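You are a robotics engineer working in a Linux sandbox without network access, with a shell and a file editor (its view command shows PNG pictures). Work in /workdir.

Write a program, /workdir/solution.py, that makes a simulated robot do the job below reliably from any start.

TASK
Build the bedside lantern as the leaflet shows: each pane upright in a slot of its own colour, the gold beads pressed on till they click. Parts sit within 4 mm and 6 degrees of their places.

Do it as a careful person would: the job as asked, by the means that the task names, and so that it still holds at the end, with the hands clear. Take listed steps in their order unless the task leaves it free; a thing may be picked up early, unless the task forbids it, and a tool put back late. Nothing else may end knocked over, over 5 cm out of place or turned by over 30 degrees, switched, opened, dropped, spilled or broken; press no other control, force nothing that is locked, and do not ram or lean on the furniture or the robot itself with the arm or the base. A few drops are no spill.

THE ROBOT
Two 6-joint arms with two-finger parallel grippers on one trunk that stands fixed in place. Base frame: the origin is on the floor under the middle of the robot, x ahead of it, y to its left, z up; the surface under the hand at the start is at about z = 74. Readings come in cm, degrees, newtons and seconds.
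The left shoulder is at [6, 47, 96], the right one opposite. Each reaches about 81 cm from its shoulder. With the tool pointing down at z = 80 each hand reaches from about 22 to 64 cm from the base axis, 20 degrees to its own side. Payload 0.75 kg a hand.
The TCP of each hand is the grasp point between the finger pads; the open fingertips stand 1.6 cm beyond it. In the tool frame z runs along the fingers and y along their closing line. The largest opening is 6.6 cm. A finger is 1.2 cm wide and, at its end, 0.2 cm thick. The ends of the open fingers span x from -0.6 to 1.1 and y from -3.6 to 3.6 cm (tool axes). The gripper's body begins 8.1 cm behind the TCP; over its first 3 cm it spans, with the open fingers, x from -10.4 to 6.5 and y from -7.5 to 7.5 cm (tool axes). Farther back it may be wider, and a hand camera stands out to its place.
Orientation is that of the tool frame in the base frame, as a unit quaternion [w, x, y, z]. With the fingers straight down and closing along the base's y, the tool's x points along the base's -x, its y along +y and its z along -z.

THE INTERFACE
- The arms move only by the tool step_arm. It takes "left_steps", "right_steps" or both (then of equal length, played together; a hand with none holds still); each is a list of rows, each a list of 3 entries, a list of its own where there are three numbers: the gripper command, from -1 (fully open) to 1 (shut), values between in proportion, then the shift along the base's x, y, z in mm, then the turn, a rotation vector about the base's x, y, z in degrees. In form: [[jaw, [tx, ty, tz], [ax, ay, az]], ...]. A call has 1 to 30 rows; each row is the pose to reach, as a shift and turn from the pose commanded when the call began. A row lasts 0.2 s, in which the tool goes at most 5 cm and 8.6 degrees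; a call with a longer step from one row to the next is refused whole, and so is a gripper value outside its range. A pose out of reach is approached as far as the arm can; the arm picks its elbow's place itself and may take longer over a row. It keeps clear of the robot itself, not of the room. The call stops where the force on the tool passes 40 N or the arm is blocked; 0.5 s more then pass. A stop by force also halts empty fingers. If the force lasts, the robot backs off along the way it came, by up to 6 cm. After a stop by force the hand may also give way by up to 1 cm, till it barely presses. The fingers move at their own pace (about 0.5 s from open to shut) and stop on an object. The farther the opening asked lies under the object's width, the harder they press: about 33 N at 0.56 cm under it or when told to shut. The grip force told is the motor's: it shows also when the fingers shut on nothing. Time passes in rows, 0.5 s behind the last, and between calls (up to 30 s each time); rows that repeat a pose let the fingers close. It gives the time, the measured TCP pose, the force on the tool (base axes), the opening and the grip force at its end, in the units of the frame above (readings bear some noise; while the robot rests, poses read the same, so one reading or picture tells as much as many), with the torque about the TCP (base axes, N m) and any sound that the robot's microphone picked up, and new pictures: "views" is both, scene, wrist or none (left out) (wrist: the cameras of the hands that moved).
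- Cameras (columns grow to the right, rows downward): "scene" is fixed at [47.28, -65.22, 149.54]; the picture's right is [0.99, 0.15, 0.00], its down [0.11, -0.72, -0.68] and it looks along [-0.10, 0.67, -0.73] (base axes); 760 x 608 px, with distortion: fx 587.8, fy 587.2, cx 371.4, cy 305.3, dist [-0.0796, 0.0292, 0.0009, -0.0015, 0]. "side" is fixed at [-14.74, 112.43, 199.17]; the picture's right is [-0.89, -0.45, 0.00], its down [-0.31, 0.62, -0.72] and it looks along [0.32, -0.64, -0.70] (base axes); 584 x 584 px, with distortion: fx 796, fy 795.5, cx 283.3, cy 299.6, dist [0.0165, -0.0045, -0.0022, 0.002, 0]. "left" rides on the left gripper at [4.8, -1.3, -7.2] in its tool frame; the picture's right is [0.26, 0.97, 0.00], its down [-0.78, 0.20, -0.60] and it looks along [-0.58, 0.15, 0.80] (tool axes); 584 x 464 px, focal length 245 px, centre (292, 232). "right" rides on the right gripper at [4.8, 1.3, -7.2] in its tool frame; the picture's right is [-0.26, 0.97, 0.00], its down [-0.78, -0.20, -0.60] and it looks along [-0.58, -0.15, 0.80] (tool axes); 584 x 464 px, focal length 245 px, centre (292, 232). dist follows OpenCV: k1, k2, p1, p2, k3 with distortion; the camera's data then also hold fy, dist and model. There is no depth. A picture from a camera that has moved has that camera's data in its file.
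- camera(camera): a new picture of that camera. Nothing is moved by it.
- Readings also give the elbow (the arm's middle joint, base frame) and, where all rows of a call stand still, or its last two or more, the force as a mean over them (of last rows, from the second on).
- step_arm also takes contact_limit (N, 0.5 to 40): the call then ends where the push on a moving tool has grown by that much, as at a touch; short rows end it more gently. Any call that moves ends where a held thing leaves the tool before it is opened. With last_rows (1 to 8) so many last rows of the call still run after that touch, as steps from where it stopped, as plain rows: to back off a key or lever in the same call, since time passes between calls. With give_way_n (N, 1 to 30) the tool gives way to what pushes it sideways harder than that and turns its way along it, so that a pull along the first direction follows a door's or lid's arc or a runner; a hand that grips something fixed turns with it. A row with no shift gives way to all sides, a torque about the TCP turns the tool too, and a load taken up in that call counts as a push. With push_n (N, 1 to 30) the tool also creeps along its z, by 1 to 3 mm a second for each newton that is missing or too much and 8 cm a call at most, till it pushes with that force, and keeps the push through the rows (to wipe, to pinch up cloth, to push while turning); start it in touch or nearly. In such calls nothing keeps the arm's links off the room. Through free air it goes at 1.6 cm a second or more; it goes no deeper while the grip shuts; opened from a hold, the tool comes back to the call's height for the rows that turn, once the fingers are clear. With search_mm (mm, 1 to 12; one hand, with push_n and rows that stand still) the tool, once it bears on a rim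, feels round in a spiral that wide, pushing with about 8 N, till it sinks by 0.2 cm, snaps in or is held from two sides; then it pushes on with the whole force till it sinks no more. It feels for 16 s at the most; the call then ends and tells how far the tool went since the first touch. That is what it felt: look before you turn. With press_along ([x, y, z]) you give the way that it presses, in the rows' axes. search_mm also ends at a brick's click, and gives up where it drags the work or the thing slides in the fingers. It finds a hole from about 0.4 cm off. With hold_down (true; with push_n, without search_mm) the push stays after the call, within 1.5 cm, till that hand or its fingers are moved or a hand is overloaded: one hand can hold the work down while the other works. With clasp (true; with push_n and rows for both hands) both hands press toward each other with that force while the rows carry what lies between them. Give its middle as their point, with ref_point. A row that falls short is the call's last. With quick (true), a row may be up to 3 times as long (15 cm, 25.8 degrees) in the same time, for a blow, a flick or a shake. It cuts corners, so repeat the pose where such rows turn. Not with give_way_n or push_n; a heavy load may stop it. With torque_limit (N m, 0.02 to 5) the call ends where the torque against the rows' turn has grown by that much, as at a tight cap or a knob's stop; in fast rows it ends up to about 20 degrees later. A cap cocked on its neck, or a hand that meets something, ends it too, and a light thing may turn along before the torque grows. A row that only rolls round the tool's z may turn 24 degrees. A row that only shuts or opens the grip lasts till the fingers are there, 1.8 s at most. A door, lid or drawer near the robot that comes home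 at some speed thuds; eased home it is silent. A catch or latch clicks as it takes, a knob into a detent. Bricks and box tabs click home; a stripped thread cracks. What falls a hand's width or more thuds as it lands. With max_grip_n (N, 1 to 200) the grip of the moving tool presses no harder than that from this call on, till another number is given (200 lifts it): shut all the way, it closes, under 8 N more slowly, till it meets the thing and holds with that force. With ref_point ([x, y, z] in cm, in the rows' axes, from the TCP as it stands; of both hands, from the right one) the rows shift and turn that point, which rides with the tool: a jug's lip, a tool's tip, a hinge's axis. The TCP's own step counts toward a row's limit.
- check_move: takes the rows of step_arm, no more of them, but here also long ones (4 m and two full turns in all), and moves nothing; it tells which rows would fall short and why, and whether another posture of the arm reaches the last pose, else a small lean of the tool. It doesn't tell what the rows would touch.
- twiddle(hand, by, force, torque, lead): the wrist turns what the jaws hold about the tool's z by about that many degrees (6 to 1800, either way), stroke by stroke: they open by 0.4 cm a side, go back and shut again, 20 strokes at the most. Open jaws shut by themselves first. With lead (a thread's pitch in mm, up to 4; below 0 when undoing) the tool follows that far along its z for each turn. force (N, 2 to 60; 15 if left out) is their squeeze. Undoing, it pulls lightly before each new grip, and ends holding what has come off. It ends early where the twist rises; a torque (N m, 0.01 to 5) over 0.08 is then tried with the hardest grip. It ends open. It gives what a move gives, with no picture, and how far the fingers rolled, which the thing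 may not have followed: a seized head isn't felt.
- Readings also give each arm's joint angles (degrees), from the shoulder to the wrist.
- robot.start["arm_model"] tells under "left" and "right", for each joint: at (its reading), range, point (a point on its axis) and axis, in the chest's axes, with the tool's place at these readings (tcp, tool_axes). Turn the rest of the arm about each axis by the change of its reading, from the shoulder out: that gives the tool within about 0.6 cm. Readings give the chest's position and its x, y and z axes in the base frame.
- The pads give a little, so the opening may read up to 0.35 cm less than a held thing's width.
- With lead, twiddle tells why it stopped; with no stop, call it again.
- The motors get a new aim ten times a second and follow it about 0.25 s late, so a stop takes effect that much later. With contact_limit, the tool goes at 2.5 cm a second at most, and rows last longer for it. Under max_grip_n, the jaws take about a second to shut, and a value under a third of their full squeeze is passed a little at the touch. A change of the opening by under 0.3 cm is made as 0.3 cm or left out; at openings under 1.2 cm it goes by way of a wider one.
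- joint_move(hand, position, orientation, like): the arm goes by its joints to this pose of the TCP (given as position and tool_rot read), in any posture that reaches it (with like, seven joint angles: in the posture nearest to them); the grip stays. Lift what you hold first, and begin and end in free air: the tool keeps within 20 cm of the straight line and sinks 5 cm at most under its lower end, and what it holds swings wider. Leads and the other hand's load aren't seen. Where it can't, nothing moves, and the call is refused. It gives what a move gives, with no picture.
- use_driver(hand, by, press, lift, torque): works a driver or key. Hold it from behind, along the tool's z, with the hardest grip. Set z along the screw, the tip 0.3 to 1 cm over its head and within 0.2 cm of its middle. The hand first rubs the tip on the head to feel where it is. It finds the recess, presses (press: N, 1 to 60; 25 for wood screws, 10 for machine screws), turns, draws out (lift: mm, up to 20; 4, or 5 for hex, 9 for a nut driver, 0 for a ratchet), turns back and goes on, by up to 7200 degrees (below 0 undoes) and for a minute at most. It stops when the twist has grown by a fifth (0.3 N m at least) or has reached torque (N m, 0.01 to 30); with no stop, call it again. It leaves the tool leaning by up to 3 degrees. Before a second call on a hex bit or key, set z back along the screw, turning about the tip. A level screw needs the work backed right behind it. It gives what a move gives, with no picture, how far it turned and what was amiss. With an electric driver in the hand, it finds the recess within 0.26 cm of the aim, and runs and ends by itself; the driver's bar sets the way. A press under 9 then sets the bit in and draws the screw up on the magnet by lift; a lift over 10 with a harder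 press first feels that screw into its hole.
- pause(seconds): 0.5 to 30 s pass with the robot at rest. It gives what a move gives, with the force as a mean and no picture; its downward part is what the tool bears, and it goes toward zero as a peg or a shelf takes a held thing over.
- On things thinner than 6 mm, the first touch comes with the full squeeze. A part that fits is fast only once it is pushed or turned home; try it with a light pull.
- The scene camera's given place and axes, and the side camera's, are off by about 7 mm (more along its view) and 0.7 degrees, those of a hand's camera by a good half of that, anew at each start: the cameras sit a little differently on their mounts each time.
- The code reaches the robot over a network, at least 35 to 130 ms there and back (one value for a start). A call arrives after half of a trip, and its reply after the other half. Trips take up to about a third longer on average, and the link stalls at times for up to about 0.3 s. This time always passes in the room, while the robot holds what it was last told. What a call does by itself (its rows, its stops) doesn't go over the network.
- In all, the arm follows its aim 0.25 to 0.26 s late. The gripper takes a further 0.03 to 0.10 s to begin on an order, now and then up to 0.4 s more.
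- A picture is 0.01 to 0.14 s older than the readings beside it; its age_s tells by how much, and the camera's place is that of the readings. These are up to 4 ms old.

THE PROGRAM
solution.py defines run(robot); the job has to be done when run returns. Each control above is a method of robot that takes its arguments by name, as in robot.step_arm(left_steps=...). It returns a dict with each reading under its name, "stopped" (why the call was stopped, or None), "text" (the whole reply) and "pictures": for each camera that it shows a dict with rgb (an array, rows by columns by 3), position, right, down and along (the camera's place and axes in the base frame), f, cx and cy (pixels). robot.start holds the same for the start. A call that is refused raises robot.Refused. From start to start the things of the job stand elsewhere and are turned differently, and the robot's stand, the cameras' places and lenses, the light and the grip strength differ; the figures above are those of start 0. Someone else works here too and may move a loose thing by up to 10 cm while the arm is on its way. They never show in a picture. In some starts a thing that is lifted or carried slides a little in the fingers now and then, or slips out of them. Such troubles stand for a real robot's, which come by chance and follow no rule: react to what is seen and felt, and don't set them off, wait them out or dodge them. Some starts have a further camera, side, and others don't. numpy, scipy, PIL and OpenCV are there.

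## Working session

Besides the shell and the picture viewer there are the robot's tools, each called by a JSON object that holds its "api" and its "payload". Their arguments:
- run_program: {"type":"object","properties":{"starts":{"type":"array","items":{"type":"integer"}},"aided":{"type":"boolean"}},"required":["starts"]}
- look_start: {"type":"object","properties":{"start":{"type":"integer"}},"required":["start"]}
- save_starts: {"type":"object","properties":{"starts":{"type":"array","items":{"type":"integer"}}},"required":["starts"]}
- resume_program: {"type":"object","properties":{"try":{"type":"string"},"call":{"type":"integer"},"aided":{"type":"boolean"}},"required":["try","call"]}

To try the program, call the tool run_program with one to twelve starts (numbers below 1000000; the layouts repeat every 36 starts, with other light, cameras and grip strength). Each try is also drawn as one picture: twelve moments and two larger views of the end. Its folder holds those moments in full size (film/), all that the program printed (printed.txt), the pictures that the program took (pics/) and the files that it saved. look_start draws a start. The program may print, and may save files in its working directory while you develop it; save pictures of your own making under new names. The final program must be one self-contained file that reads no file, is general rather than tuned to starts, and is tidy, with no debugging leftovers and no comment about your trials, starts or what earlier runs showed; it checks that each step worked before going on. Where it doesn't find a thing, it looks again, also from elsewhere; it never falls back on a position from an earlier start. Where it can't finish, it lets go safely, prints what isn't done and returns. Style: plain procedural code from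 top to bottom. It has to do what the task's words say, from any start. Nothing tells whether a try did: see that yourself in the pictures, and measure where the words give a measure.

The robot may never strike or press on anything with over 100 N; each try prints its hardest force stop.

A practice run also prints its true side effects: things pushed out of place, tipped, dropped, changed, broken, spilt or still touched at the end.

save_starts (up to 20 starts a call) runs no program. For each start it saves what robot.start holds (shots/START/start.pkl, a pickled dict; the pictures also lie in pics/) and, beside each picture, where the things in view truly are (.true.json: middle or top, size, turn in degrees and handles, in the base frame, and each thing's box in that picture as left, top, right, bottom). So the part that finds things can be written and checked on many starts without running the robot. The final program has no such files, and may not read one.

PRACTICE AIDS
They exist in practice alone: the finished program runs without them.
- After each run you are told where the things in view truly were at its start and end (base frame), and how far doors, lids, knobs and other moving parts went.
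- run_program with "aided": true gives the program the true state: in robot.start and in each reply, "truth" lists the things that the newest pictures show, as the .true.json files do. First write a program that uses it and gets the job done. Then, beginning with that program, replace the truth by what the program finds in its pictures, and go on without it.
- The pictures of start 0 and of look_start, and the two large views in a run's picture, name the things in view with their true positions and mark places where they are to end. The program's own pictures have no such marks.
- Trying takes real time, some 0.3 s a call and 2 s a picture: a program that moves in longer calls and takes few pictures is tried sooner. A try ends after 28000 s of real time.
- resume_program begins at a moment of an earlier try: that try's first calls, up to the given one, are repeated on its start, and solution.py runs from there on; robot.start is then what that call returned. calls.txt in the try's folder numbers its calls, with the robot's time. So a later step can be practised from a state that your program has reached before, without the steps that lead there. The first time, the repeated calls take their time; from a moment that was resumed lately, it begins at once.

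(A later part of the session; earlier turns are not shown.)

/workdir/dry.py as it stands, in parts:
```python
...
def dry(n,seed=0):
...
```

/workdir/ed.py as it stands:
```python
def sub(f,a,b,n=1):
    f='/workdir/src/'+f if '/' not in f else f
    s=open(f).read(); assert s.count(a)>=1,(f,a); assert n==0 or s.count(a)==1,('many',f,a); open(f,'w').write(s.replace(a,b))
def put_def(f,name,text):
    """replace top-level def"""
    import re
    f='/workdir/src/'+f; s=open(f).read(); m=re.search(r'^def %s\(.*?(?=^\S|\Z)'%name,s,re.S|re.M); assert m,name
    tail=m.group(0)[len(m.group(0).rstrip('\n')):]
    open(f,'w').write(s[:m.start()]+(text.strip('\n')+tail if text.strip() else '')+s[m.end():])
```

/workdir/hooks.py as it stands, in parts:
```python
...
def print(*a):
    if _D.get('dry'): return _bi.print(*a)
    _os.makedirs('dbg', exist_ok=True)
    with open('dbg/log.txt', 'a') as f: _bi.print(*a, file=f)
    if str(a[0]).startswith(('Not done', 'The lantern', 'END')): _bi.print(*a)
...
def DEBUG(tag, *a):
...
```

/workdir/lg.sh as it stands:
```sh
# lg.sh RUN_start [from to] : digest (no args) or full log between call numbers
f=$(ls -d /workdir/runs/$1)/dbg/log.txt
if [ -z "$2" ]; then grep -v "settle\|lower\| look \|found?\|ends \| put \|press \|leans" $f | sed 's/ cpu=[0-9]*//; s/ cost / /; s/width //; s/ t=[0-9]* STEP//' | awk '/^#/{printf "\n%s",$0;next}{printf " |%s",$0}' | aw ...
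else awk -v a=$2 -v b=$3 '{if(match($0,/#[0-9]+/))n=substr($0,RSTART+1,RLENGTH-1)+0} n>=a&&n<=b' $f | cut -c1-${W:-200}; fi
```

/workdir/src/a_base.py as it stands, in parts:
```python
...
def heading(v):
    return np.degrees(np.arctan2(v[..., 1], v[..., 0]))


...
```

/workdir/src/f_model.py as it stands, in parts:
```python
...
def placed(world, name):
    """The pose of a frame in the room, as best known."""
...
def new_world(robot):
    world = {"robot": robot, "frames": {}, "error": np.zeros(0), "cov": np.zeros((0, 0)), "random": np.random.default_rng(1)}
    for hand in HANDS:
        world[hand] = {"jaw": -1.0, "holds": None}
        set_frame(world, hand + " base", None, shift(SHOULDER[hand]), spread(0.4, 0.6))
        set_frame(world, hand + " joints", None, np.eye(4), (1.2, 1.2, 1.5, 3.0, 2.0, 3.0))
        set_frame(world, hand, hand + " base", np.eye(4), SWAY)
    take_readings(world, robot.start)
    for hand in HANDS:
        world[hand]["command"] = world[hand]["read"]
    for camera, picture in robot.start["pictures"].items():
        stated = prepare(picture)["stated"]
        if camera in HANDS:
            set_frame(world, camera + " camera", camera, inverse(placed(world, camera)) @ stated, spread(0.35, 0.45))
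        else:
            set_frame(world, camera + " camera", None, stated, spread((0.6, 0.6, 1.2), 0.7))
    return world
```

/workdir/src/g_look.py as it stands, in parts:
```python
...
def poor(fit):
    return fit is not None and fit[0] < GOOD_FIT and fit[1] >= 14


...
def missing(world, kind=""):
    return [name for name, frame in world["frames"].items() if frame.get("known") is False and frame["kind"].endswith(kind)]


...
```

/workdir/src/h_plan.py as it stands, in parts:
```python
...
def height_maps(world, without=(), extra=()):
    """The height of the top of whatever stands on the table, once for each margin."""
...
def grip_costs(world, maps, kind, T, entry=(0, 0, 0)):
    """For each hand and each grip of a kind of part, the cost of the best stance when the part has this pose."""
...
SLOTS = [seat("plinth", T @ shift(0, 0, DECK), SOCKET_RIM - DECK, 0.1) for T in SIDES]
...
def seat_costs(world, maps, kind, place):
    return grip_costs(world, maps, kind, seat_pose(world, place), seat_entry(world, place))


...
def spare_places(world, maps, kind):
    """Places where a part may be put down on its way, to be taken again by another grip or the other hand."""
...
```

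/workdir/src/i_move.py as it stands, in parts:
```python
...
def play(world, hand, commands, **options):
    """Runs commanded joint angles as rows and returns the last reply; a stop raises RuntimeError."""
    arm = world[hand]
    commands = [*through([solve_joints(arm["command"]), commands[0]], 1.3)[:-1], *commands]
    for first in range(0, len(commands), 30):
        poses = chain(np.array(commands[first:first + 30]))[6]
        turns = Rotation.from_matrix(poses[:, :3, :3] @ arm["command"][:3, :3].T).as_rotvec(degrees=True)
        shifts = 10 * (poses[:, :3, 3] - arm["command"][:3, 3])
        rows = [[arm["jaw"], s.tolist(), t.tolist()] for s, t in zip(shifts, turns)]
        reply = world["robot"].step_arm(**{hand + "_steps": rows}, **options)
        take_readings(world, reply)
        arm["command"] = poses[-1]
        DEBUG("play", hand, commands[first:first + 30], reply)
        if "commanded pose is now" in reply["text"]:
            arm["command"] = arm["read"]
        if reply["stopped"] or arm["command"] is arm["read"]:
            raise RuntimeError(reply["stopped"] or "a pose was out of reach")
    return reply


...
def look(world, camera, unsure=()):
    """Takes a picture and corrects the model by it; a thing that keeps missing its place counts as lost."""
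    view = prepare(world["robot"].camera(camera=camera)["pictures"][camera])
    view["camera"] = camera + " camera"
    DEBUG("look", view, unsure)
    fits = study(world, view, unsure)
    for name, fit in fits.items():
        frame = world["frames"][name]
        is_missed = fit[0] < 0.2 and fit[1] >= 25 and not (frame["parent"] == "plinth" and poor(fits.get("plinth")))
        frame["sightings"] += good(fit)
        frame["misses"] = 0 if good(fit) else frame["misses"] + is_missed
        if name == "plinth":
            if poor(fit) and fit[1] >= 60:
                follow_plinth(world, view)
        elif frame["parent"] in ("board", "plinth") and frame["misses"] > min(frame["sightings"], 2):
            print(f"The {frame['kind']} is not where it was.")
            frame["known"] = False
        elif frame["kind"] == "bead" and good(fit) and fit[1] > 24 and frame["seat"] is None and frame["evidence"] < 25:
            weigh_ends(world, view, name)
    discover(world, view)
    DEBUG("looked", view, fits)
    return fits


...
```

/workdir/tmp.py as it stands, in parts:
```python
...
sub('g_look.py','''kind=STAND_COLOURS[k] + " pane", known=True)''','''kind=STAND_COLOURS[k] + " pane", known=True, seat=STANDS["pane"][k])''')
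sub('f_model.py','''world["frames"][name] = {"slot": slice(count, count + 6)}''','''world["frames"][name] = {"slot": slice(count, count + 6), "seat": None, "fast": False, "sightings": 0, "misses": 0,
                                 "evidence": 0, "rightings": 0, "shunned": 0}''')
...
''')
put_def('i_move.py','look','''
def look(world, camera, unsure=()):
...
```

{"api": "run_program", "payload": {"starts": [1,4,9,14,18], "aided": true}}

```text
start 1: the program crashed; ended at 627 s after 443 calls; force stops 0; side effects: ln roof is still touched; picture: runs/019_start1/film.png
truly, at the start (base frame, cm): lantern plinth middle [51.0, 3.6, 76.5], turned -91.0 degrees; electric candle middle [54.7, -15.4, 78.0], turned 102.0 degrees; lantern post middle [37.7, -11.1, 81.7], turned -91.0 degrees; lantern post middle [37.6, -15.5, 81.7], turned -91.0 degrees; lantern post middle [37.6, -19.9, 81.7], turned -91.0 degrees; lantern post middle [37.5, -24.3, 81.7], turned -91.0 degrees; lantern post middle [37.4, -28.7, 81.7], turned -91.0 degrees; lantern post middle [37.3, -33.1, 81.7], turned -91.0 degrees; green pane middle [42.0, 39.8, 80.4], turned -91.0 degrees; blue pane middle [41.8, 30.8, 80.4], turned -91.0 degrees; orange pane middle [41.7, 21.8, 80.4], turned -91.0 degrees; green pane middle [56.8, 30.5, 80.4], turned -91.0 degrees; blue pane middle [56.6, 21.5, 80.4], turned -91.0 degrees; orange pane middle [57.0, 39.5, 80.4], turned -91.0 degrees; lantern roof middle [55.6, -29.9, 77.4], turned 94.0 degrees; gold bead middle [47.4, 25.4, 75.4], turned -65.0 degrees
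truly, at the end (base frame, cm): lantern plinth middle [51.0, 3.6, 76.5], turned -91.0 degrees; electric candle middle [51.0, 3.6, 80.0], turned 139.0 degrees; lantern post middle [57.8, 7.3, 83.7], turned -76.0 degrees; lantern post middle [51.2, 11.4, 83.7], turned -47.0 degrees; lantern post middle [57.7, -0.5, 83.7], turned -16.0 degrees; lantern post middle [44.4, 7.7, 83.7], turned -12.0 degrees; lantern post middle [50.9, -4.2, 83.7], turned 0.0 degrees; lantern post middle [44.2, -0.2, 83.7], turned -1.0 degrees; green pane middle [47.9, 9.4, 82.4], turned -151.0 degrees; blue pane middle [44.3, 3.7, 82.4], turned -91.0 degrees; orange pane middle [54.6, 9.3, 82.4], turned -30.0 degrees; green pane middle [54.3, -2.3, 82.4], turned -151.0 degrees; blue pane middle [57.7, 3.5, 82.4], turned -91.0 degrees; orange pane middle [47.5, -2.2, 82.4], turned -30.0 degrees; lantern roof middle [51.0, 3.6, 95.0], turned 29.0 degrees; gold bead middle [47.4, 25.4, 75.4], turned -65.0 degrees
Traceback (most recent call last):
  File "solution.py", line 1660, in run
    moved = attempt(world, advance)
  File "solution.py", line 1647, in attempt
    return action(world, *arguments)
  File "solution.py", line 1628, in advance
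    unload(world, hand, [(spare, False)] if spare else wishes)
    ~~~~~~^^^^^^^^^^^^^^^^^^^^^^^^^^^^^^^^^^^^^^^^^^^^^^^^^^^^
  File "solution.py", line 1586, in unload
    return put(world, hand, place, final)
  File "solution.py", line 1472, in put
    if "plinth" in lost(world) or np.linalg.norm((seat_pose(world, place) - start)[:3, 3]) > 1:
                   ~~~~^^^^^^^
  File "solution.py", line 1277, in lost
    return missing(world) + ["plinth"] * (world["frames"]["plinth"]["misses"] > 0)
                            ~~~~~~~~~~~^~~~~~~~~~~~~~~~~~~~~~~~~~~~~~~~~~~~~~~~~~~
TypeError: can't multiply sequence by non-int of type 'numpy.bool'

start 4: the program crashed; ended at 253 s after 166 calls; force stops 0; side effects: ln bead0 is still touched; picture: runs/019_start4/film.png
truly, at the start (base frame, cm): lantern plinth middle [46.5, -2.0, 76.5], turned -90.0 degrees; electric candle middle [56.8, -18.8, 78.0], turned 77.0 degrees; lantern post middle [33.5, -17.0, 81.7], turned -90.0 degrees; lantern post middle [33.5, -21.4, 81.7], turned -90.0 degrees; lantern post middle [33.5, -25.8, 81.7], turned -90.0 degrees; lantern post middle [33.5, -30.2, 81.7], turned -90.0 degrees; lantern post middle [33.5, -34.6, 81.7], turned -90.0 degrees; lantern post middle [33.5, -39.0, 81.7], turned -90.0 degrees; green pane middle [36.8, 34.0, 80.4], turned -90.0 degrees; blue pane middle [36.8, 25.0, 80.4], turned -90.0 degrees; orange pane middle [36.8, 16.0, 80.4], turned -90.0 degrees; green pane middle [51.8, 25.0, 80.4], turned -90.0 degrees; blue pane middle [51.8, 16.0, 80.4], turned -90.0 degrees; orange pane middle [51.8, 34.0, 80.4], turned -90.0 degrees; lantern roof middle [51.5, -34.6, 77.4], turned 97.0 degrees; gold bead middle [35.0, 5.1,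 75.4], turned 26.0 degrees
truly, at the end (base frame, cm): lantern plinth middle [46.5, -2.0, 76.5], turned -90.0 degrees; electric candle middle [46.5, -1.9, 80.0], turned 76.0 degrees; lantern post middle [33.5, -17.0, 81.7], turned -90.0 degrees; lantern post middle [33.5, -21.4, 81.7], turned -90.0 degrees; lantern post middle [33.5, -25.8, 81.7], turned -90.0 degrees; lantern post middle [33.5, -30.2, 81.7], turned -90.0 degrees; lantern post middle [33.5, -34.6, 81.7], turned -90.0 degrees; lantern post middle [33.5, -39.0, 81.7], turned -90.0 degrees; green pane middle [36.7, 34.0, 80.4], turned -90.0 degrees; blue pane middle [36.7, 25.0, 80.4], turned -90.0 degrees; orange pane middle [36.7, 16.0, 80.4], turned -90.0 degrees; green pane middle [49.9, -7.8, 82.4], turned -150.0 degrees; blue pane middle [53.2, -2.0, 82.4], turned -90.0 degrees; orange pane middle [51.7, 34.0, 80.4], turned -90.0 degrees; lantern roof middle [51.5, -34.6, 77.4], turned 97.0 degrees; gold bead middle [29.0, 11.7, 79.6], turned 0.0 degrees
Traceback (most recent call last):
  File "solution.py", line 1660, in run
    moved = attempt(world, advance)
  File "solution.py", line 1647, in attempt
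    return action(world, *arguments)
  File "solution.py", line 1628, in advance
    unload(world, hand, [(spare, False)] if spare else wishes)
    ~~~~~~^^^^^^^^^^^^^^^^^^^^^^^^^^^^^^^^^^^^^^^^^^^^^^^^^^^^
  File "solution.py", line 1586, in unload
    return put(world, hand, place, final)
  File "solution.py", line 1472, in put
    if "plinth" in lost(world) or np.linalg.norm((seat_pose(world, place) - start)[:3, 3]) > 1:
                   ~~~~^^^^^^^
  File "solution.py", line 1277, in lost
    return missing(world) + ["plinth"] * (world["frames"]["plinth"]["misses"] > 0)
                            ~~~~~~~~~~~^~~~~~~~~~~~~~~~~~~~~~~~~~~~~~~~~~~~~~~~~~~
TypeError: can't multiply sequence by non-int of type 'numpy.bool'

start 9: the program crashed; ended at 747 s after 573 calls; force stops 0; side effects: ln bead4 is still touched; picture: runs/019_start9/film.png
truly, at the start (base frame, cm): lantern plinth middle [46.3, -2.1, 76.5], turned -89.0 degrees; electric candle middle [51.7, -17.3, 78.0], turned 9.0 degrees; lantern post middle [33.4, -17.2, 81.7], turned -89.0 degrees; lantern post middle [33.5, -21.6, 81.7], turned -89.0 degrees; lantern post middle [33.5, -26.0, 81.7], turned -89.0 degrees; lantern post middle [33.6, -30.4, 81.7], turned -89.0 degrees; lantern post middle [33.6, -34.8, 81.7], turned -89.0 degrees; lantern post middle [33.7, -39.2, 81.7], turned -89.0 degrees; green pane middle [36.2, 33.9, 80.4], turned -89.0 degrees; blue pane middle [36.3, 24.9, 80.4], turned -89.0 degrees; orange pane middle [36.4, 15.9, 80.4], turned -89.0 degrees; green pane middle [51.3, 25.0, 80.4], turned -89.0 degrees; blue pane middle [51.4, 16.0, 80.4], turned -89.0 degrees; orange pane middle [51.2, 34.0, 80.4], turned -89.0 degrees; lantern roof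 middle [48.7, -37.6, 77.4], turned 48.0 degrees; gold bead middle [26.7, -2.4, 75.4], turned 88.0 degrees
truly, at the end (base frame, cm): lantern plinth middle [44.5, -4.2, 76.5], turned -111.0 degrees; electric candle middle [44.5, -4.2, 80.0], turned -83.0 degrees; lantern post middle [47.7, -2.0, 87.4], turned -69.0 degrees; lantern post middle [47.3, 3.1, 83.7], turned -20.0 degrees; lantern post middle [41.6, -11.5, 83.7], turned -122.0 degrees; lantern post middle [39.6, 1.8, 83.7], turned -155.0 degrees; lantern post middle [46.5, -9.7, 87.4], turned -137.0 degrees; green pane middle [43.4, 2.0, 82.4], turned -171.0 degrees; blue pane middle [37.7, -1.7, 82.4], turned -111.0 degrees; orange pane middle [39.6, -8.2, 82.4], turned 129.0 degrees; green pane middle [45.5, -11.4, 82.4], turned -171.0 degrees; blue pane middle [50.3, -6.6, 82.4], turned -111.0 degrees; orange pane middle [49.7, 0.1, 82.4], turned -51.0 degrees; lantern roof middle [39.8, -4.9, 94.4], turned 22.0 degrees; gold bead middle [26.7, -2.4, 75.4], turned 88.0 degrees; gold bead middle [28.7, 22.2, 75.4], turned -24.0 degrees
Traceback (most recent call last):
  File "solution.py", line 1660, in run
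    moved = attempt(world, advance)
  File "solution.py", line 1647, in attempt
    return action(world, *arguments)
  File "solution.py", line 1628, in advance
    unload(world, hand, [(spare, False)] if spare else wishes)
    ~~~~~~^^^^^^^^^^^^^^^^^^^^^^^^^^^^^^^^^^^^^^^^^^^^^^^^^^^^
  File "solution.py", line 1586, in unload
    return put(world, hand, place, final)
  File "solution.py", line 1472, in put
    if "plinth" in lost(world) or np.linalg.norm((seat_pose(world, place) - start)[:3, 3]) > 1:
                   ~~~~^^^^^^^
  File "solution.py", line 1277, in lost
    return missing(world) + ["plinth"] * (world["frames"]["plinth"]["misses"] > 0)
                            ~~~~~~~~~~~^~~~~~~~~~~~~~~~~~~~~~~~~~~~~~~~~~~~~~~~~~~
TypeError: can't multiply sequence by non-int of type 'numpy.bool'

start 14: the program crashed; ended at 434 s after 275 calls; force stops 0; side effects: none; picture: runs/019_start14/film.png
truly, at the start (base frame, cm): lantern plinth middle [46.5, 3.0, 76.5], turned -90.0 degrees; electric candle middle [49.4, -10.6, 78.0], turned -77.0 degrees; lantern post middle [33.5, -12.0, 81.7], turned -90.0 degrees; lantern post middle [33.5, -16.4, 81.7], turned -90.0 degrees; lantern post middle [33.5, -20.8, 81.7], turned -90.0 degrees; lantern post middle [33.5, -25.2, 81.7], turned -90.0 degrees; lantern post middle [33.5, -29.6, 81.7], turned -90.0 degrees; lantern post middle [33.5, -34.0, 81.7], turned -90.0 degrees; green pane middle [36.8, 39.0, 80.4], turned -90.0 degrees; blue pane middle [36.8, 30.0, 80.4], turned -90.0 degrees; orange pane middle [36.8, 21.0, 80.4], turned -90.0 degrees; green pane middle [51.8, 30.0, 80.4], turned -90.0 degrees; blue pane middle [51.8, 21.0, 80.4], turned -90.0 degrees; orange pane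 middle [51.8, 39.0, 80.4], turned -90.0 degrees; lantern roof middle [50.9, -31.2, 77.4], turned -159.0 degrees; gold bead middle [41.3, 32.3, 75.4], turned 70.0 degrees
truly, at the end (base frame, cm): lantern plinth middle [46.5, 3.0, 76.5], turned -90.0 degrees; electric candle middle [46.5, 3.0, 80.0], turned -136.0 degrees; lantern post middle [33.5, -12.0, 81.7], turned -90.0 degrees; lantern post middle [33.5, -16.4, 81.7], turned -90.0 degrees; lantern post middle [33.5, -20.8, 81.7], turned -90.0 degrees; lantern post middle [33.5, -25.2, 81.7], turned -90.0 degrees; lantern post middle [33.5, -29.6, 81.7], turned -90.0 degrees; lantern post middle [33.5, -34.0, 81.7], turned -90.0 degrees; green pane middle [43.1, 8.9, 82.4], turned 30.0 degrees; blue pane middle [53.2, 3.0, 82.4], turned 90.0 degrees; orange pane middle [49.8, 8.9, 82.4], turned -30.0 degrees; green pane middle [49.8, -2.8, 82.4], turned -150.0 degrees; blue pane middle [39.5, 3.0, 82.4], turned -90.0 degrees; orange pane middle [43.1, -2.9, 82.4], turned 150.0 degrees; lantern roof middle [50.9, -31.2, 77.4], turned -159.0 degrees; gold bead middle [41.3, 32.3, 75.4], turned 70.0 degrees
Traceback (most recent call last):
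  File "solution.py", line 1660, in run
    moved = attempt(world, advance)
  File "solution.py", line 1647, in attempt
    return action(world, *arguments)
  File "solution.py", line 1602, in advance
    search(world)
    ~~~~~~^^^^^^^
  File "solution.py", line 1282, in search
    if not lost(world):
           ~~~~^^^^^^^
  File "solution.py", line 1277, in lost
    return missing(world) + ["plinth"] * (world["frames"]["plinth"]["misses"] > 0)
                            ~~~~~~~~~~~^~~~~~~~~~~~~~~~~~~~~~~~~~~~~~~~~~~~~~~~~~~
TypeError: can't multiply sequence by non-int of type 'numpy.bool'

start 18: the program crashed; ended at 362 s after 235 calls; force stops 0; side effects: ln pane0 is still touched; picture: runs/019_start18/film.png
truly, at the start (base frame, cm): lantern plinth middle [45.8, -1.1, 76.5], turned -92.0 degrees; electric candle middle [51.7, -20.7, 78.0], turned -60.0 degrees; lantern post middle [32.3, -15.7, 81.7], turned -92.0 degrees; lantern post middle [32.2, -20.1, 81.7], turned -92.0 degrees; lantern post middle [32.0, -24.5, 81.7], turned -92.0 degrees; lantern post middle [31.9, -28.9, 81.7], turned -92.0 degrees; lantern post middle [31.8, -33.3, 81.7], turned -92.0 degrees; lantern post middle [31.6, -37.7, 81.7], turned -92.0 degrees; green pane middle [37.2, 35.2, 80.4], turned -92.0 degrees; blue pane middle [36.9, 26.2, 80.4], turned -92.0 degrees; orange pane middle [36.6, 17.2, 80.4], turned -92.0 degrees; green pane middle [51.9, 25.7, 80.4], turned -92.0 degrees; blue pane middle [51.6, 16.7, 80.4], turned -92.0 degrees; orange pane middle [52.2, 34.7, 80.4], turned -92.0 degrees; lantern roof middle [49.5, -40.2, 77.4], turned 69.0 degrees; gold bead middle [27.5, -13.2, 75.4], turned -61.0 degrees
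truly, at the end (base frame, cm): lantern plinth middle [45.8, -1.1, 76.5], turned -92.0 degrees; electric candle middle [45.8, -1.0, 80.0], turned -29.0 degrees; lantern post middle [32.3, -15.7, 81.7], turned -92.0 degrees; lantern post middle [32.2, -20.1, 81.7], turned -92.0 degrees; lantern post middle [32.0, -24.5, 81.7], turned -92.0 degrees; lantern post middle [31.9, -28.9, 81.7], turned -92.0 degrees; lantern post middle [31.8, -33.3, 81.7], turned -92.0 degrees; lantern post middle [31.6, -37.7, 81.7], turned -92.0 degrees; green pane middle [42.6, 5.0, 95.8], turned -152.0 degrees; blue pane middle [39.1, -0.8, 82.4], turned -92.0 degrees; orange pane middle [49.4, 4.7, 82.4], turned -32.0 degrees; green pane middle [48.9, -7.0, 82.4], turned -152.0 degrees; blue pane middle [52.5, -1.3, 82.4], turned -92.0 degrees; orange pane middle [42.2, -6.8, 82.4], turned -32.0 degrees; lantern roof middle [49.5, -40.2, 77.4], turned 69.0 degrees; gold bead middle [27.5, -13.2, 75.4], turned -61.0 degrees
Traceback (most recent call last):
  File "solution.py", line 1660, in run
    moved = attempt(world, advance)
  File "solution.py", line 1647, in attempt
    return action(world, *arguments)
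  File "solution.py", line 1628, in advance
    unload(world, hand, [(spare, False)] if spare else wishes)
    ~~~~~~^^^^^^^^^^^^^^^^^^^^^^^^^^^^^^^^^^^^^^^^^^^^^^^^^^^^
  File "solution.py", line 1586, in unload
    return put(world, hand, place, final)
  File "solution.py", line 1472, in put
    if "plinth" in lost(world) or np.linalg.norm((seat_pose(world, place) - start)[:3, 3]) > 1:
                   ~~~~^^^^^^^
  File "solution.py", line 1277, in lost
    return missing(world) + ["plinth"] * (world["frames"]["plinth"]["misses"] > 0)
                            ~~~~~~~~~~~^~~~~~~~~~~~~~~~~~~~~~~~~~~~~~~~~~~~~~~~~~~
TypeError: can't multiply sequence by non-int of type 'numpy.bool'
```

```bash
cd /workdir && python3 - <<'E'
from ed import *
sub('i_move.py','''missing(world) + ["plinth"] * (world["frames"]["plinth"]["misses"] > 0)''','''missing(world) + (["plinth"] if world["frames"]["plinth"]["misses"] else [])''')
E
N=12 sh lg.sh 019_start9; for s in 1 9 14 18; do echo == $s; grep -h "leans" runs/019_start$s/dbg/log.txt | tail -12 | awk 'NR%2==0'; done; grep -c "plan pane" runs/019*/dbg/log.txt
```

```text
#211 blue pane slot3 | plan pane 1 0.25 left 0.52 tilt 30 -> slot3
#239 green pane slot2 | plan pane 2 0.85 left 5.63 tilt 30 -> slot2
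#265 post socket0 | plan post 0 0.10 left 0.67 tilt 45 -> socket0
#299 post socket1 | plan post 1 0.55 right 0.67 tilt 45 -> socket1
  (x2)
#384 post socket4 | plan post 2 0.11 right 0.67 tilt 15 -> socket4 |The post met the rim; aiming again.
#420 post socket3 | plan post 5 0.11 right 0.67 tilt 15 -> socket3
#448 roof top | plan roof 0.18 right 2.17 tilt 30 -> top
#478 bead pin5 | plan bead 2 0.80 right 1.75 tilt 60 -> pin5 |Trouble: the plinth is not where it was.
#493 bead pin5 |   #511 step_arm: heard: snap
#519 bead pin0 | plan bead 4 0.43 left 1.75 tilt 52 -> pin0 |   #548 step_arm: heard: snap
#557 bead pin4 | plan bead 2 0.01 right 1.75 tilt 30 -> pin4 |The roof is not where it was.
== 1
   leans t= 208  -0.0/0     .      .      .      .  -0.0/0
   leans t= 284  -0.0/0 -0.3/0     .      .  -0.1/0 -0.2/0
   leans t= 353  -0.0/0 -0.1/0 -1.7/2  0.0/0 -0.1/0 -0.4/0
   leans t= 438  -0.1/0 -0.3/0 -1.6/2 -0.0/0 -0.0/0 -0.1/0
   leans t= 517  -0.3/0 -0.4/0 -1.6/2  0.0/0 -0.5/0 -0.2/0
   leans t= 597  -0.2/0 -0.2/0 -1.4/2  0.2/0 -0.1/0 -0.1/0
== 9
   leans t= 375   0.1/0  0.0/0  0.2/0 -0.1/0 -0.2/0 -0.1/0
   leans t= 456  -0.1/0 -0.2/0 -0.0/0 -0.1/0  0.2/0 -0.1/0
   leans t= 528  -0.1/0 -0.2/0 -0.1/0  0.0/0 -0.1/0 -0.1/0
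   leans t= 605  -0.1/0 -0.1/0 -0.1/0 -0.1/0  0.0/0 -0.0/0
   leans t= 664   0.4/0  0.0/0 -0.2/0 -0.1/0 -0.0/0  0.2/0
   leans t= 731   0.4/0 -0.2/0 -0.2/0 -0.0/0 -0.0/0 -0.0/0
== 14
   leans t= 225  -0.3/0     .      .      .      .      . 
   leans t= 301  -0.2/0     .      .      .  -0.6/1  0.1/0
   leans t= 383  -0.0/0  0.2/0     .   1.8/2  0.1/0 -0.1/0
== 18
   leans t= 219  -0.1/0     .      .      .      .   0.0/0
   leans t= 299  -0.0/0 -0.2/0     .      .  -0.0/0  0.1/0
runs/019_start1/dbg/log.txt:6
runs/019_start14/dbg/log.txt:7
runs/019_start18/dbg/log.txt:6
runs/019_start4/dbg/log.txt:3
runs/019_start9/dbg/log.txt:6
```

```bash
cd /workdir && W=190 sh lg.sh 019_start9 478 557 | grep -v settle; grep -n "" runs/019_start9/calls.txt | sed -n '510,513p' | cut -c1-250
```

```text
  #478 look right n7 mean 0.51 LOW post 3 0.38/30
 put roof [-0.03 -0.07  0.02  0.1   0.08 -0.01] plinth [-0.03  0.01  0.01 -0.01 -0.09 -0.09]
#478 t=640 cpu=48 STEP bead pin5
   leans t= 640   0.2/0 -0.1/0 -0.2/0 -0.1/0 -0.0/0  0.2/0
  #479 look scene n16 mean 0.55 LOW post 4 0.36/23
 plan bead 2 cost 0.80 right width 1.75 tilt 60 -> pin5
    ends bead 5 right [ 0.66 46.    0.52 39.  ] 24.4
  #483 look right n4 mean 0.67
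  #485 look right n2 mean 0.66
    ends bead 5 right [ 0.73 66.    0.52 47.  ] 33.9
  #488 look right n4 mean 0.54 bead 2 0.73/43 d[-0.05 -0.04 -0.27] sd 0.06 LOW plinth 0.16/26
  #492 look right n7 mean 0.67 bead 2 0.77/39 d[-0.06  0.04 -0.  ] sd 0.10
  #493 look left  n6 mean 0.60 bead 2 0.60/32 d[-0.04 -0.29  0.01] sd 0.05
Trouble: the plinth is not where it was.
#493 t=664 cpu=49 STEP bead pin5
   leans t= 664   0.4/0  0.0/0 -0.2/0 -0.1/0 -0.0/0  0.2/0
  #494 look scene n15 mean 0.50 bead 2 0.39/22 d[-0.   -0.01  0.  ] sd 0.04 LOW post 4 0.36/24
  #497 look right n7 mean 0.65 bead 2 0.75/43 d[ 0.03  0.25 -0.  ] sd 0.09
  #498 look left  n6 mean 0.57 bead 2 0.60/32 d[-0.03 -0.25  0.02] sd 0.05 LOW post 4 0.32/18
  #501 look left  n6 mean 0.59 bead 2 0.70/33 d[-0.02 -0.05 -0.01] sd 0.05 LOW post 4 0.32/18
  #502 look right n9 mean 0.66 bead 2 0.66/43 d[-0.01  0.02 -0.04] sd 0.04
   #503 lower 1.71 miss [ 0.02 -0.06  0.06] F [0.  0.3 2. ]
   #504 lower 1.16 miss [-0.   -0.06  0.1 ] F [0.9 0.6 2.4]
   #505 lower 0.60 miss [-0.04 -0.07 -0.08] F [-0.7 -0.6  2.7]
   #507 press 4 at [-0.04 -0.03  0.13] F [-3.5 -1.2  8.6]
   #508 press 8 at [-0.03  0.01  0.13] F [ 2.2 -0.6 10.8]
   #509 press 12 at [-0.03  0.01  0.12] F [ 0.2  0.7 14.9]
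   #510 press 16 at [-0.02  0.04  0.11] F [ 2.5  1.1 19.1]
   #511 step_arm: heard: snap
   #511 press 20 at [ 0.01 -0.03  0.04] F [ 2.6  0.8 25.4]
   #512 press 24 at [ 0.01 -0.02  0.05] F [-1.1 -0.3 25.9]
   #513 press 28 at [-0.01 -0.02  0.05] F [ 1.6  1.1 28.7]
   #514 press 32 at [-0.03 -0.04 -0.01] F [ 6.6  2.3 33.5]
  #518 look left  n5 mean 0.63
  #519 look right n7 mean 0.66
 put bead 2 [ 0.01  0.01  0.01 -0.35 -0.58  0.  ] plinth [-0.01  0.    0.01 -0.04 -0.1  -0.09]
#519 t=685 cpu=51 STEP bead pin0
   leans t= 685   0.5/0  0.1/0 -0.2/0 -0.0/0 -0.0/0 -0.0/0
  #520 look scene n14 mean 0.57 LOW post 4 0.37/16
 plan bead 4 cost 0.43 left width 1.75 tilt 52 -> pin0
  #524 look left  n2 mean 0.66
  #526 look left  n3 mean 0.62
  #531 look left  n4 mean 0.67 bead 4 0.73/39 d[-0.09  0.08 -0.25] sd 0.07
  #535 look left  n4 mean 0.61 bead 4 0.74/44 d[ 0.02  0.05 -0.06] sd 0.10
  #536 look right n7 mean 0.55 bead 4 0.57/24 d[-0.19  0.28  0.05] sd 0.05 LOW post 2 0.31/25
  #539 look right n7 mean 0.52 bead 4 0.59/26 d[-0.01  0.06  0.02] sd 0.05 LOW post 2 0.29/24
  #540 look left  n6 mean 0.54 bead 4 0.72/37 d[ 0.03  0.   -0.05] sd 0.04
   #541 lower 1.71 miss [0.03 0.07 0.01] F [-0.7  0.1  1.7]
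   #542 lower 1.16 miss [0.09 0.01 0.01] F [-2.1 -0.4  1.9]
   #543 lower 0.60 miss [ 0.06  0.01 -0.06] F [0.2 0.  2.7]
   #545 press 4 at [0.04 0.05 0.18] F [-0.5  0.7  7.1]
   #546 press 8 at [0.05 0.04 0.15] F [ 2.  -0.8 12.2]
   #547 press 12 at [0.01 0.04 0.15] F [ 0.5 -0.8 16.6]
   #548 step_arm: heard: snap
   #548 press 16 at [-0.07  0.05  0.08] F [ 0.7  0.3 22.7]
   #549 press 20 at [-0.11  0.08  0.08] F [ 2.1 -1.  28.5]
   #550 press 24 at [-0.09  0.1   0.05] F [ 3.8 -1.  31.8]
   #551 press 28 at [-0.08  0.13  0.03] F [ 6.2 -3.2 34.2]
   #552 press 32 at [-0.21  0.24 -0.13] F [ 3.5 -1.1 34.7]
  #556 look right n6 mean 0.54 LOW post 2 0.23/27
  #557 look left  n4 mean 0.62
 put bead 4 [ 0.04 -0.02 -0.01  0.31  1.06 -0.  ] plinth [-0.   -0.    0.01 -0.08 -0.13 -0.43]
#557 t=731 cpu=53 STEP bead pin4
   leans t= 731   0.4/0 -0.2/0 -0.2/0 -0.0/0 -0.0/0 -0.0/0
510:510 677.8 s step_arm
511:511 678.7 s step_arm
512:512 679.7 s step_arm
513:513 680.6 s step_arm
```

```bash
cd /workdir && export OMP_NUM_THREADS=1 OPENBLAS_NUM_THREADS=1; python3 - <<'E'
from ed import *
sub('i_move.py','''        is_missed = fit[0] < 0.2 and fit[1] >= 25 and not (frame["parent"] == "plinth" and poor(fits.get("plinth")))
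''','''        is_built = "plinth" in (name, frame["parent"])
        is_missed = fit[0] < 0.2 and fit[1] >= (60 if is_built else 25)
        if frame["parent"] == "plinth" and poor(fits.get("plinth")):
            continue
''')
sub('i_move.py','''        DEBUG("play", hand''','''        arm["clicked"] |= any(sound in reply["text"] for sound in ("snap", "click"))
        DEBUG("play", hand''')
sub('f_model.py','{"jaw": -1.0, "holds": None}','{"jaw": -1.0, "holds": None, "clicked": False}')
E
cat > why2.py <<'E'
# far layouts: python3 why2.py N
from dry import *
n=int(sys.argv[1])
class Stop(Exception): pass
def adv(w):
    if w['frames']['candle']['fast']: globals()['W']=w; raise Stop
    return adv0(w)
adv0=lib.advance; lib.advance=adv
try: dry(n)
except Stop: pass
w=W; print('board',placed(w,'board')[:3,3],'plinth',placed(w,'plinth')[:3,3])
def row(c): return ' | '.join(''.join(' .' if not np.isfinite(x) else '%2d'%min(x,99) if x>=10 else ' %d'%x for x in np.r_[r[:11],r[11:22],r[22:]]) for r in c)
maps=height_maps(w,['pane 0'])
for k in range(6): print('stand%d'%k,row(grip_costs(w,height_maps(w,['pane %d'%k]),'blue pane',placed(w,'pane %d'%k))))
for k in range(6): print('slot %d'%k,row(seat_costs(w,maps,'blue pane',SLOTS[k])))
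for p in spare_places(w,maps,'blue pane'):
    if p['depth']==0:
        c=seat_costs(w,maps,'blue pane',p)
        if np.isfinite(c).any(): print(p['pose'][:2,3],'%4.0f'%heading(p['pose'][:3,2]),c[:,22:].ravel().round(0))
E
python3 why2.py 26 | tail -32; python3 why2.py 35 | grep "^board\|^s"
```

```text
    found? bead 0 scene 0.79 0.76/20 [44.92 10.78 75.47]
    found? bead 1 scene 0.71 0.75/18 [48.08  0.2  75.47]
    found? bead 2 scene 0.84 0.65/19 [43.45  2.88 75.47]
    found? bead 3 scene 0.82 0.70/16 [ 52.04 -20.29  75.47]
    found? bead 4 scene 0.79 0.57/16 [ 54.14 -26.82  75.48]
    found? bead 5 scene 0.83 0.76/19 [39.72  5.65 74.88]
#23 t=88 cpu=4 STEP candle ring
 plan candle cost 0.48 right width 3.79 tilt 45 -> ring
    settle [ 0.  0. -0.]
    settle [-0. -0.  0.]
    settle [-0. -0.  0.]
   #34 lower 0.61 miss [ 0. -0.  0.] F [0 0 0]
   #35 lower 0.26 miss [-0.  0.  0.] F [0 0 0]
   #36 lower -0.10 miss [ 0. -0.  0.] F [0 0 0]
 put candle [0. 0. 0. 0. 0. 0.] plinth [ 1.01 -1.56  0.    0.    0.   94.09]
#38 t=115 cpu=4 STEP orange pane slot4
board [61.22 -5.73 74.6 ] plinth [62.2 -7.3 74.6]
stand0  . . 0 0 1 0 0 0 . . . 1 0 0 0 1 0 0 0 0 1 1 2 3 4 . |  . . . . . . . . . . . . . . . . . . . . . . . . . .
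stand1  2 0 0 0 0 0 0 01717 . 1 0 0 0 0 0 0 0 1 1 2 2 4 . . |  . . . . . . . . . . . . . . . . . . . . . . . . . .
stand2  0 0 0 0 0 0 0 0 0 0 0 2 1 0 0 0 0 0 1 2 2 . 3 . . . |  . . . . . . . . . . . . . . . . . . . . . . . . . .
stand3  . . . . . . . . . . . . . . . . . . 0 0 0 1 3 . . . |  . . . . . . . . . . . . . . . . . . . . . . . . . .
stand4  . . . . . . . . . . . . . 1 . . . 0 0 0 1 1 3 . . . |  . . . . . . . . . . . . . . . . . . . . . . . . . .
stand5  . . . . . . . . . . . . . 1 3 . . 0 0 1 2 . 4 . . . |  . . . . . . . . . . . . . . . . . . . . . . . . . .
slot 0  . . . . . . . . . . . . . . . . . . . . . . . . . . |  2 . . . . . . . . 2 1 . . . . . . . . . . . . . . .
slot 1  . . . . . . . . . . . 1 1 . . . . . 1 0 0 1 1 3 . . |  . 2 0 . . . 0 0 0 0 1 . . . . . . . . . . . . . . .
slot 2  2 . . . . . . . . 2 2 . . . . . . . . . . . . . . . |  . . . . . . . . . . . . . . . . 0 0 1 . . . . . . .
slot 3  . . . . . . . . . . . . . . . . . . . . . . . . . . |  0 0 0 . . . 0 0 0 0 1 2 . . . . . . . . 2 2 3 . . .
slot 4  . . . . . . . . . . . . . . . . . . . . . . . . . . |  0 . . . . . . . 2 0 0 . . . . . . . . . . . . . . .
slot 5  . . . . . . . . . . . . . . . . . . . . . . . . . . |  . . . . . . . . . . . . . . . . . . . 2 1 . 2 . . .
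board [61.4  -6.98 74.6 ] plinth [61.5 -7.  74.6]
stand0 1717 0 0 1 0 0 0 . . . 1 0 0 0 2 0 0 0 0 1 1 1 2 3 6 |  . . . . . . . . . . . . . . . . . . . . . . . . . .
stand1  2 0 0 0 0 0 0 0 . . . 1 0 0 0 0 0 0 0 1 1 2 2 3 4 . |  . . . . . . . . . . . . . . . . . . . . . . . . . .
stand2  0 0 0 0 0 0 0 0 0 0 0 2 1 0 0 0 0 0 1 1 2 3 3 . . . |  . . . . . . . . . . . . . . . . . . . . . . . . . .
stand3  . . . . . . . . . . . . . . . . . . 1 0 0 1 3 . . . |  . . . . . . . . . . . . . . . . . . . . . . . . . .
stand4  . . . . . . . . . . . . . 1 . . . 0 0 0 1 1 3 . . . |  . . . . . . . . . . . . . . . . . . . . . . . . . .
stand5  . . . . . . . . . . . . . 1 2 . 2 0 0 1 2 2 4 . . . |  . . . . . . . . . . . . . . . . . . . . . . . . . .
slot 0  . . . . . . . . . . . . . . . . . . . . . . . . . . |  . . . . . . . . . . . 2 . . . . . . . . 3 1 3 2 . .
slot 1  2 . . . . . . . . 1 2 . . . . . . . . . . . . . . . |  . . . . . . . . . . . 1 . . . . . . . . 1 1 1 2 . .
slot 2  . . . . . . . . . . . 2 1 . . . . . 0 0 1 1 2 3 . . |  2 1 . . . . . 0 0 2 2 . . . . . . . . . . . . . . .
slot 3  . . . . . . . . . . . . . . . . . . . . . . . . . . |  0 0 0 . . . 0 0 0 0 0 1 0 0 . . . 0 0 0 0 1 1 2 3 4
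slot 4  . . . . . . . . . . . . . . . . . . . . . . . . . . |  0 0 1 . . . 2 0 0 0 0 .17 0 2 . 1 0 0 2 218 320 . .
slot 5  . . . . . . . . . . . . . . . . . . . . . . . . . . |  . . . . . . 1 0 1 . . . . . . . . . . . . . . . . .
```

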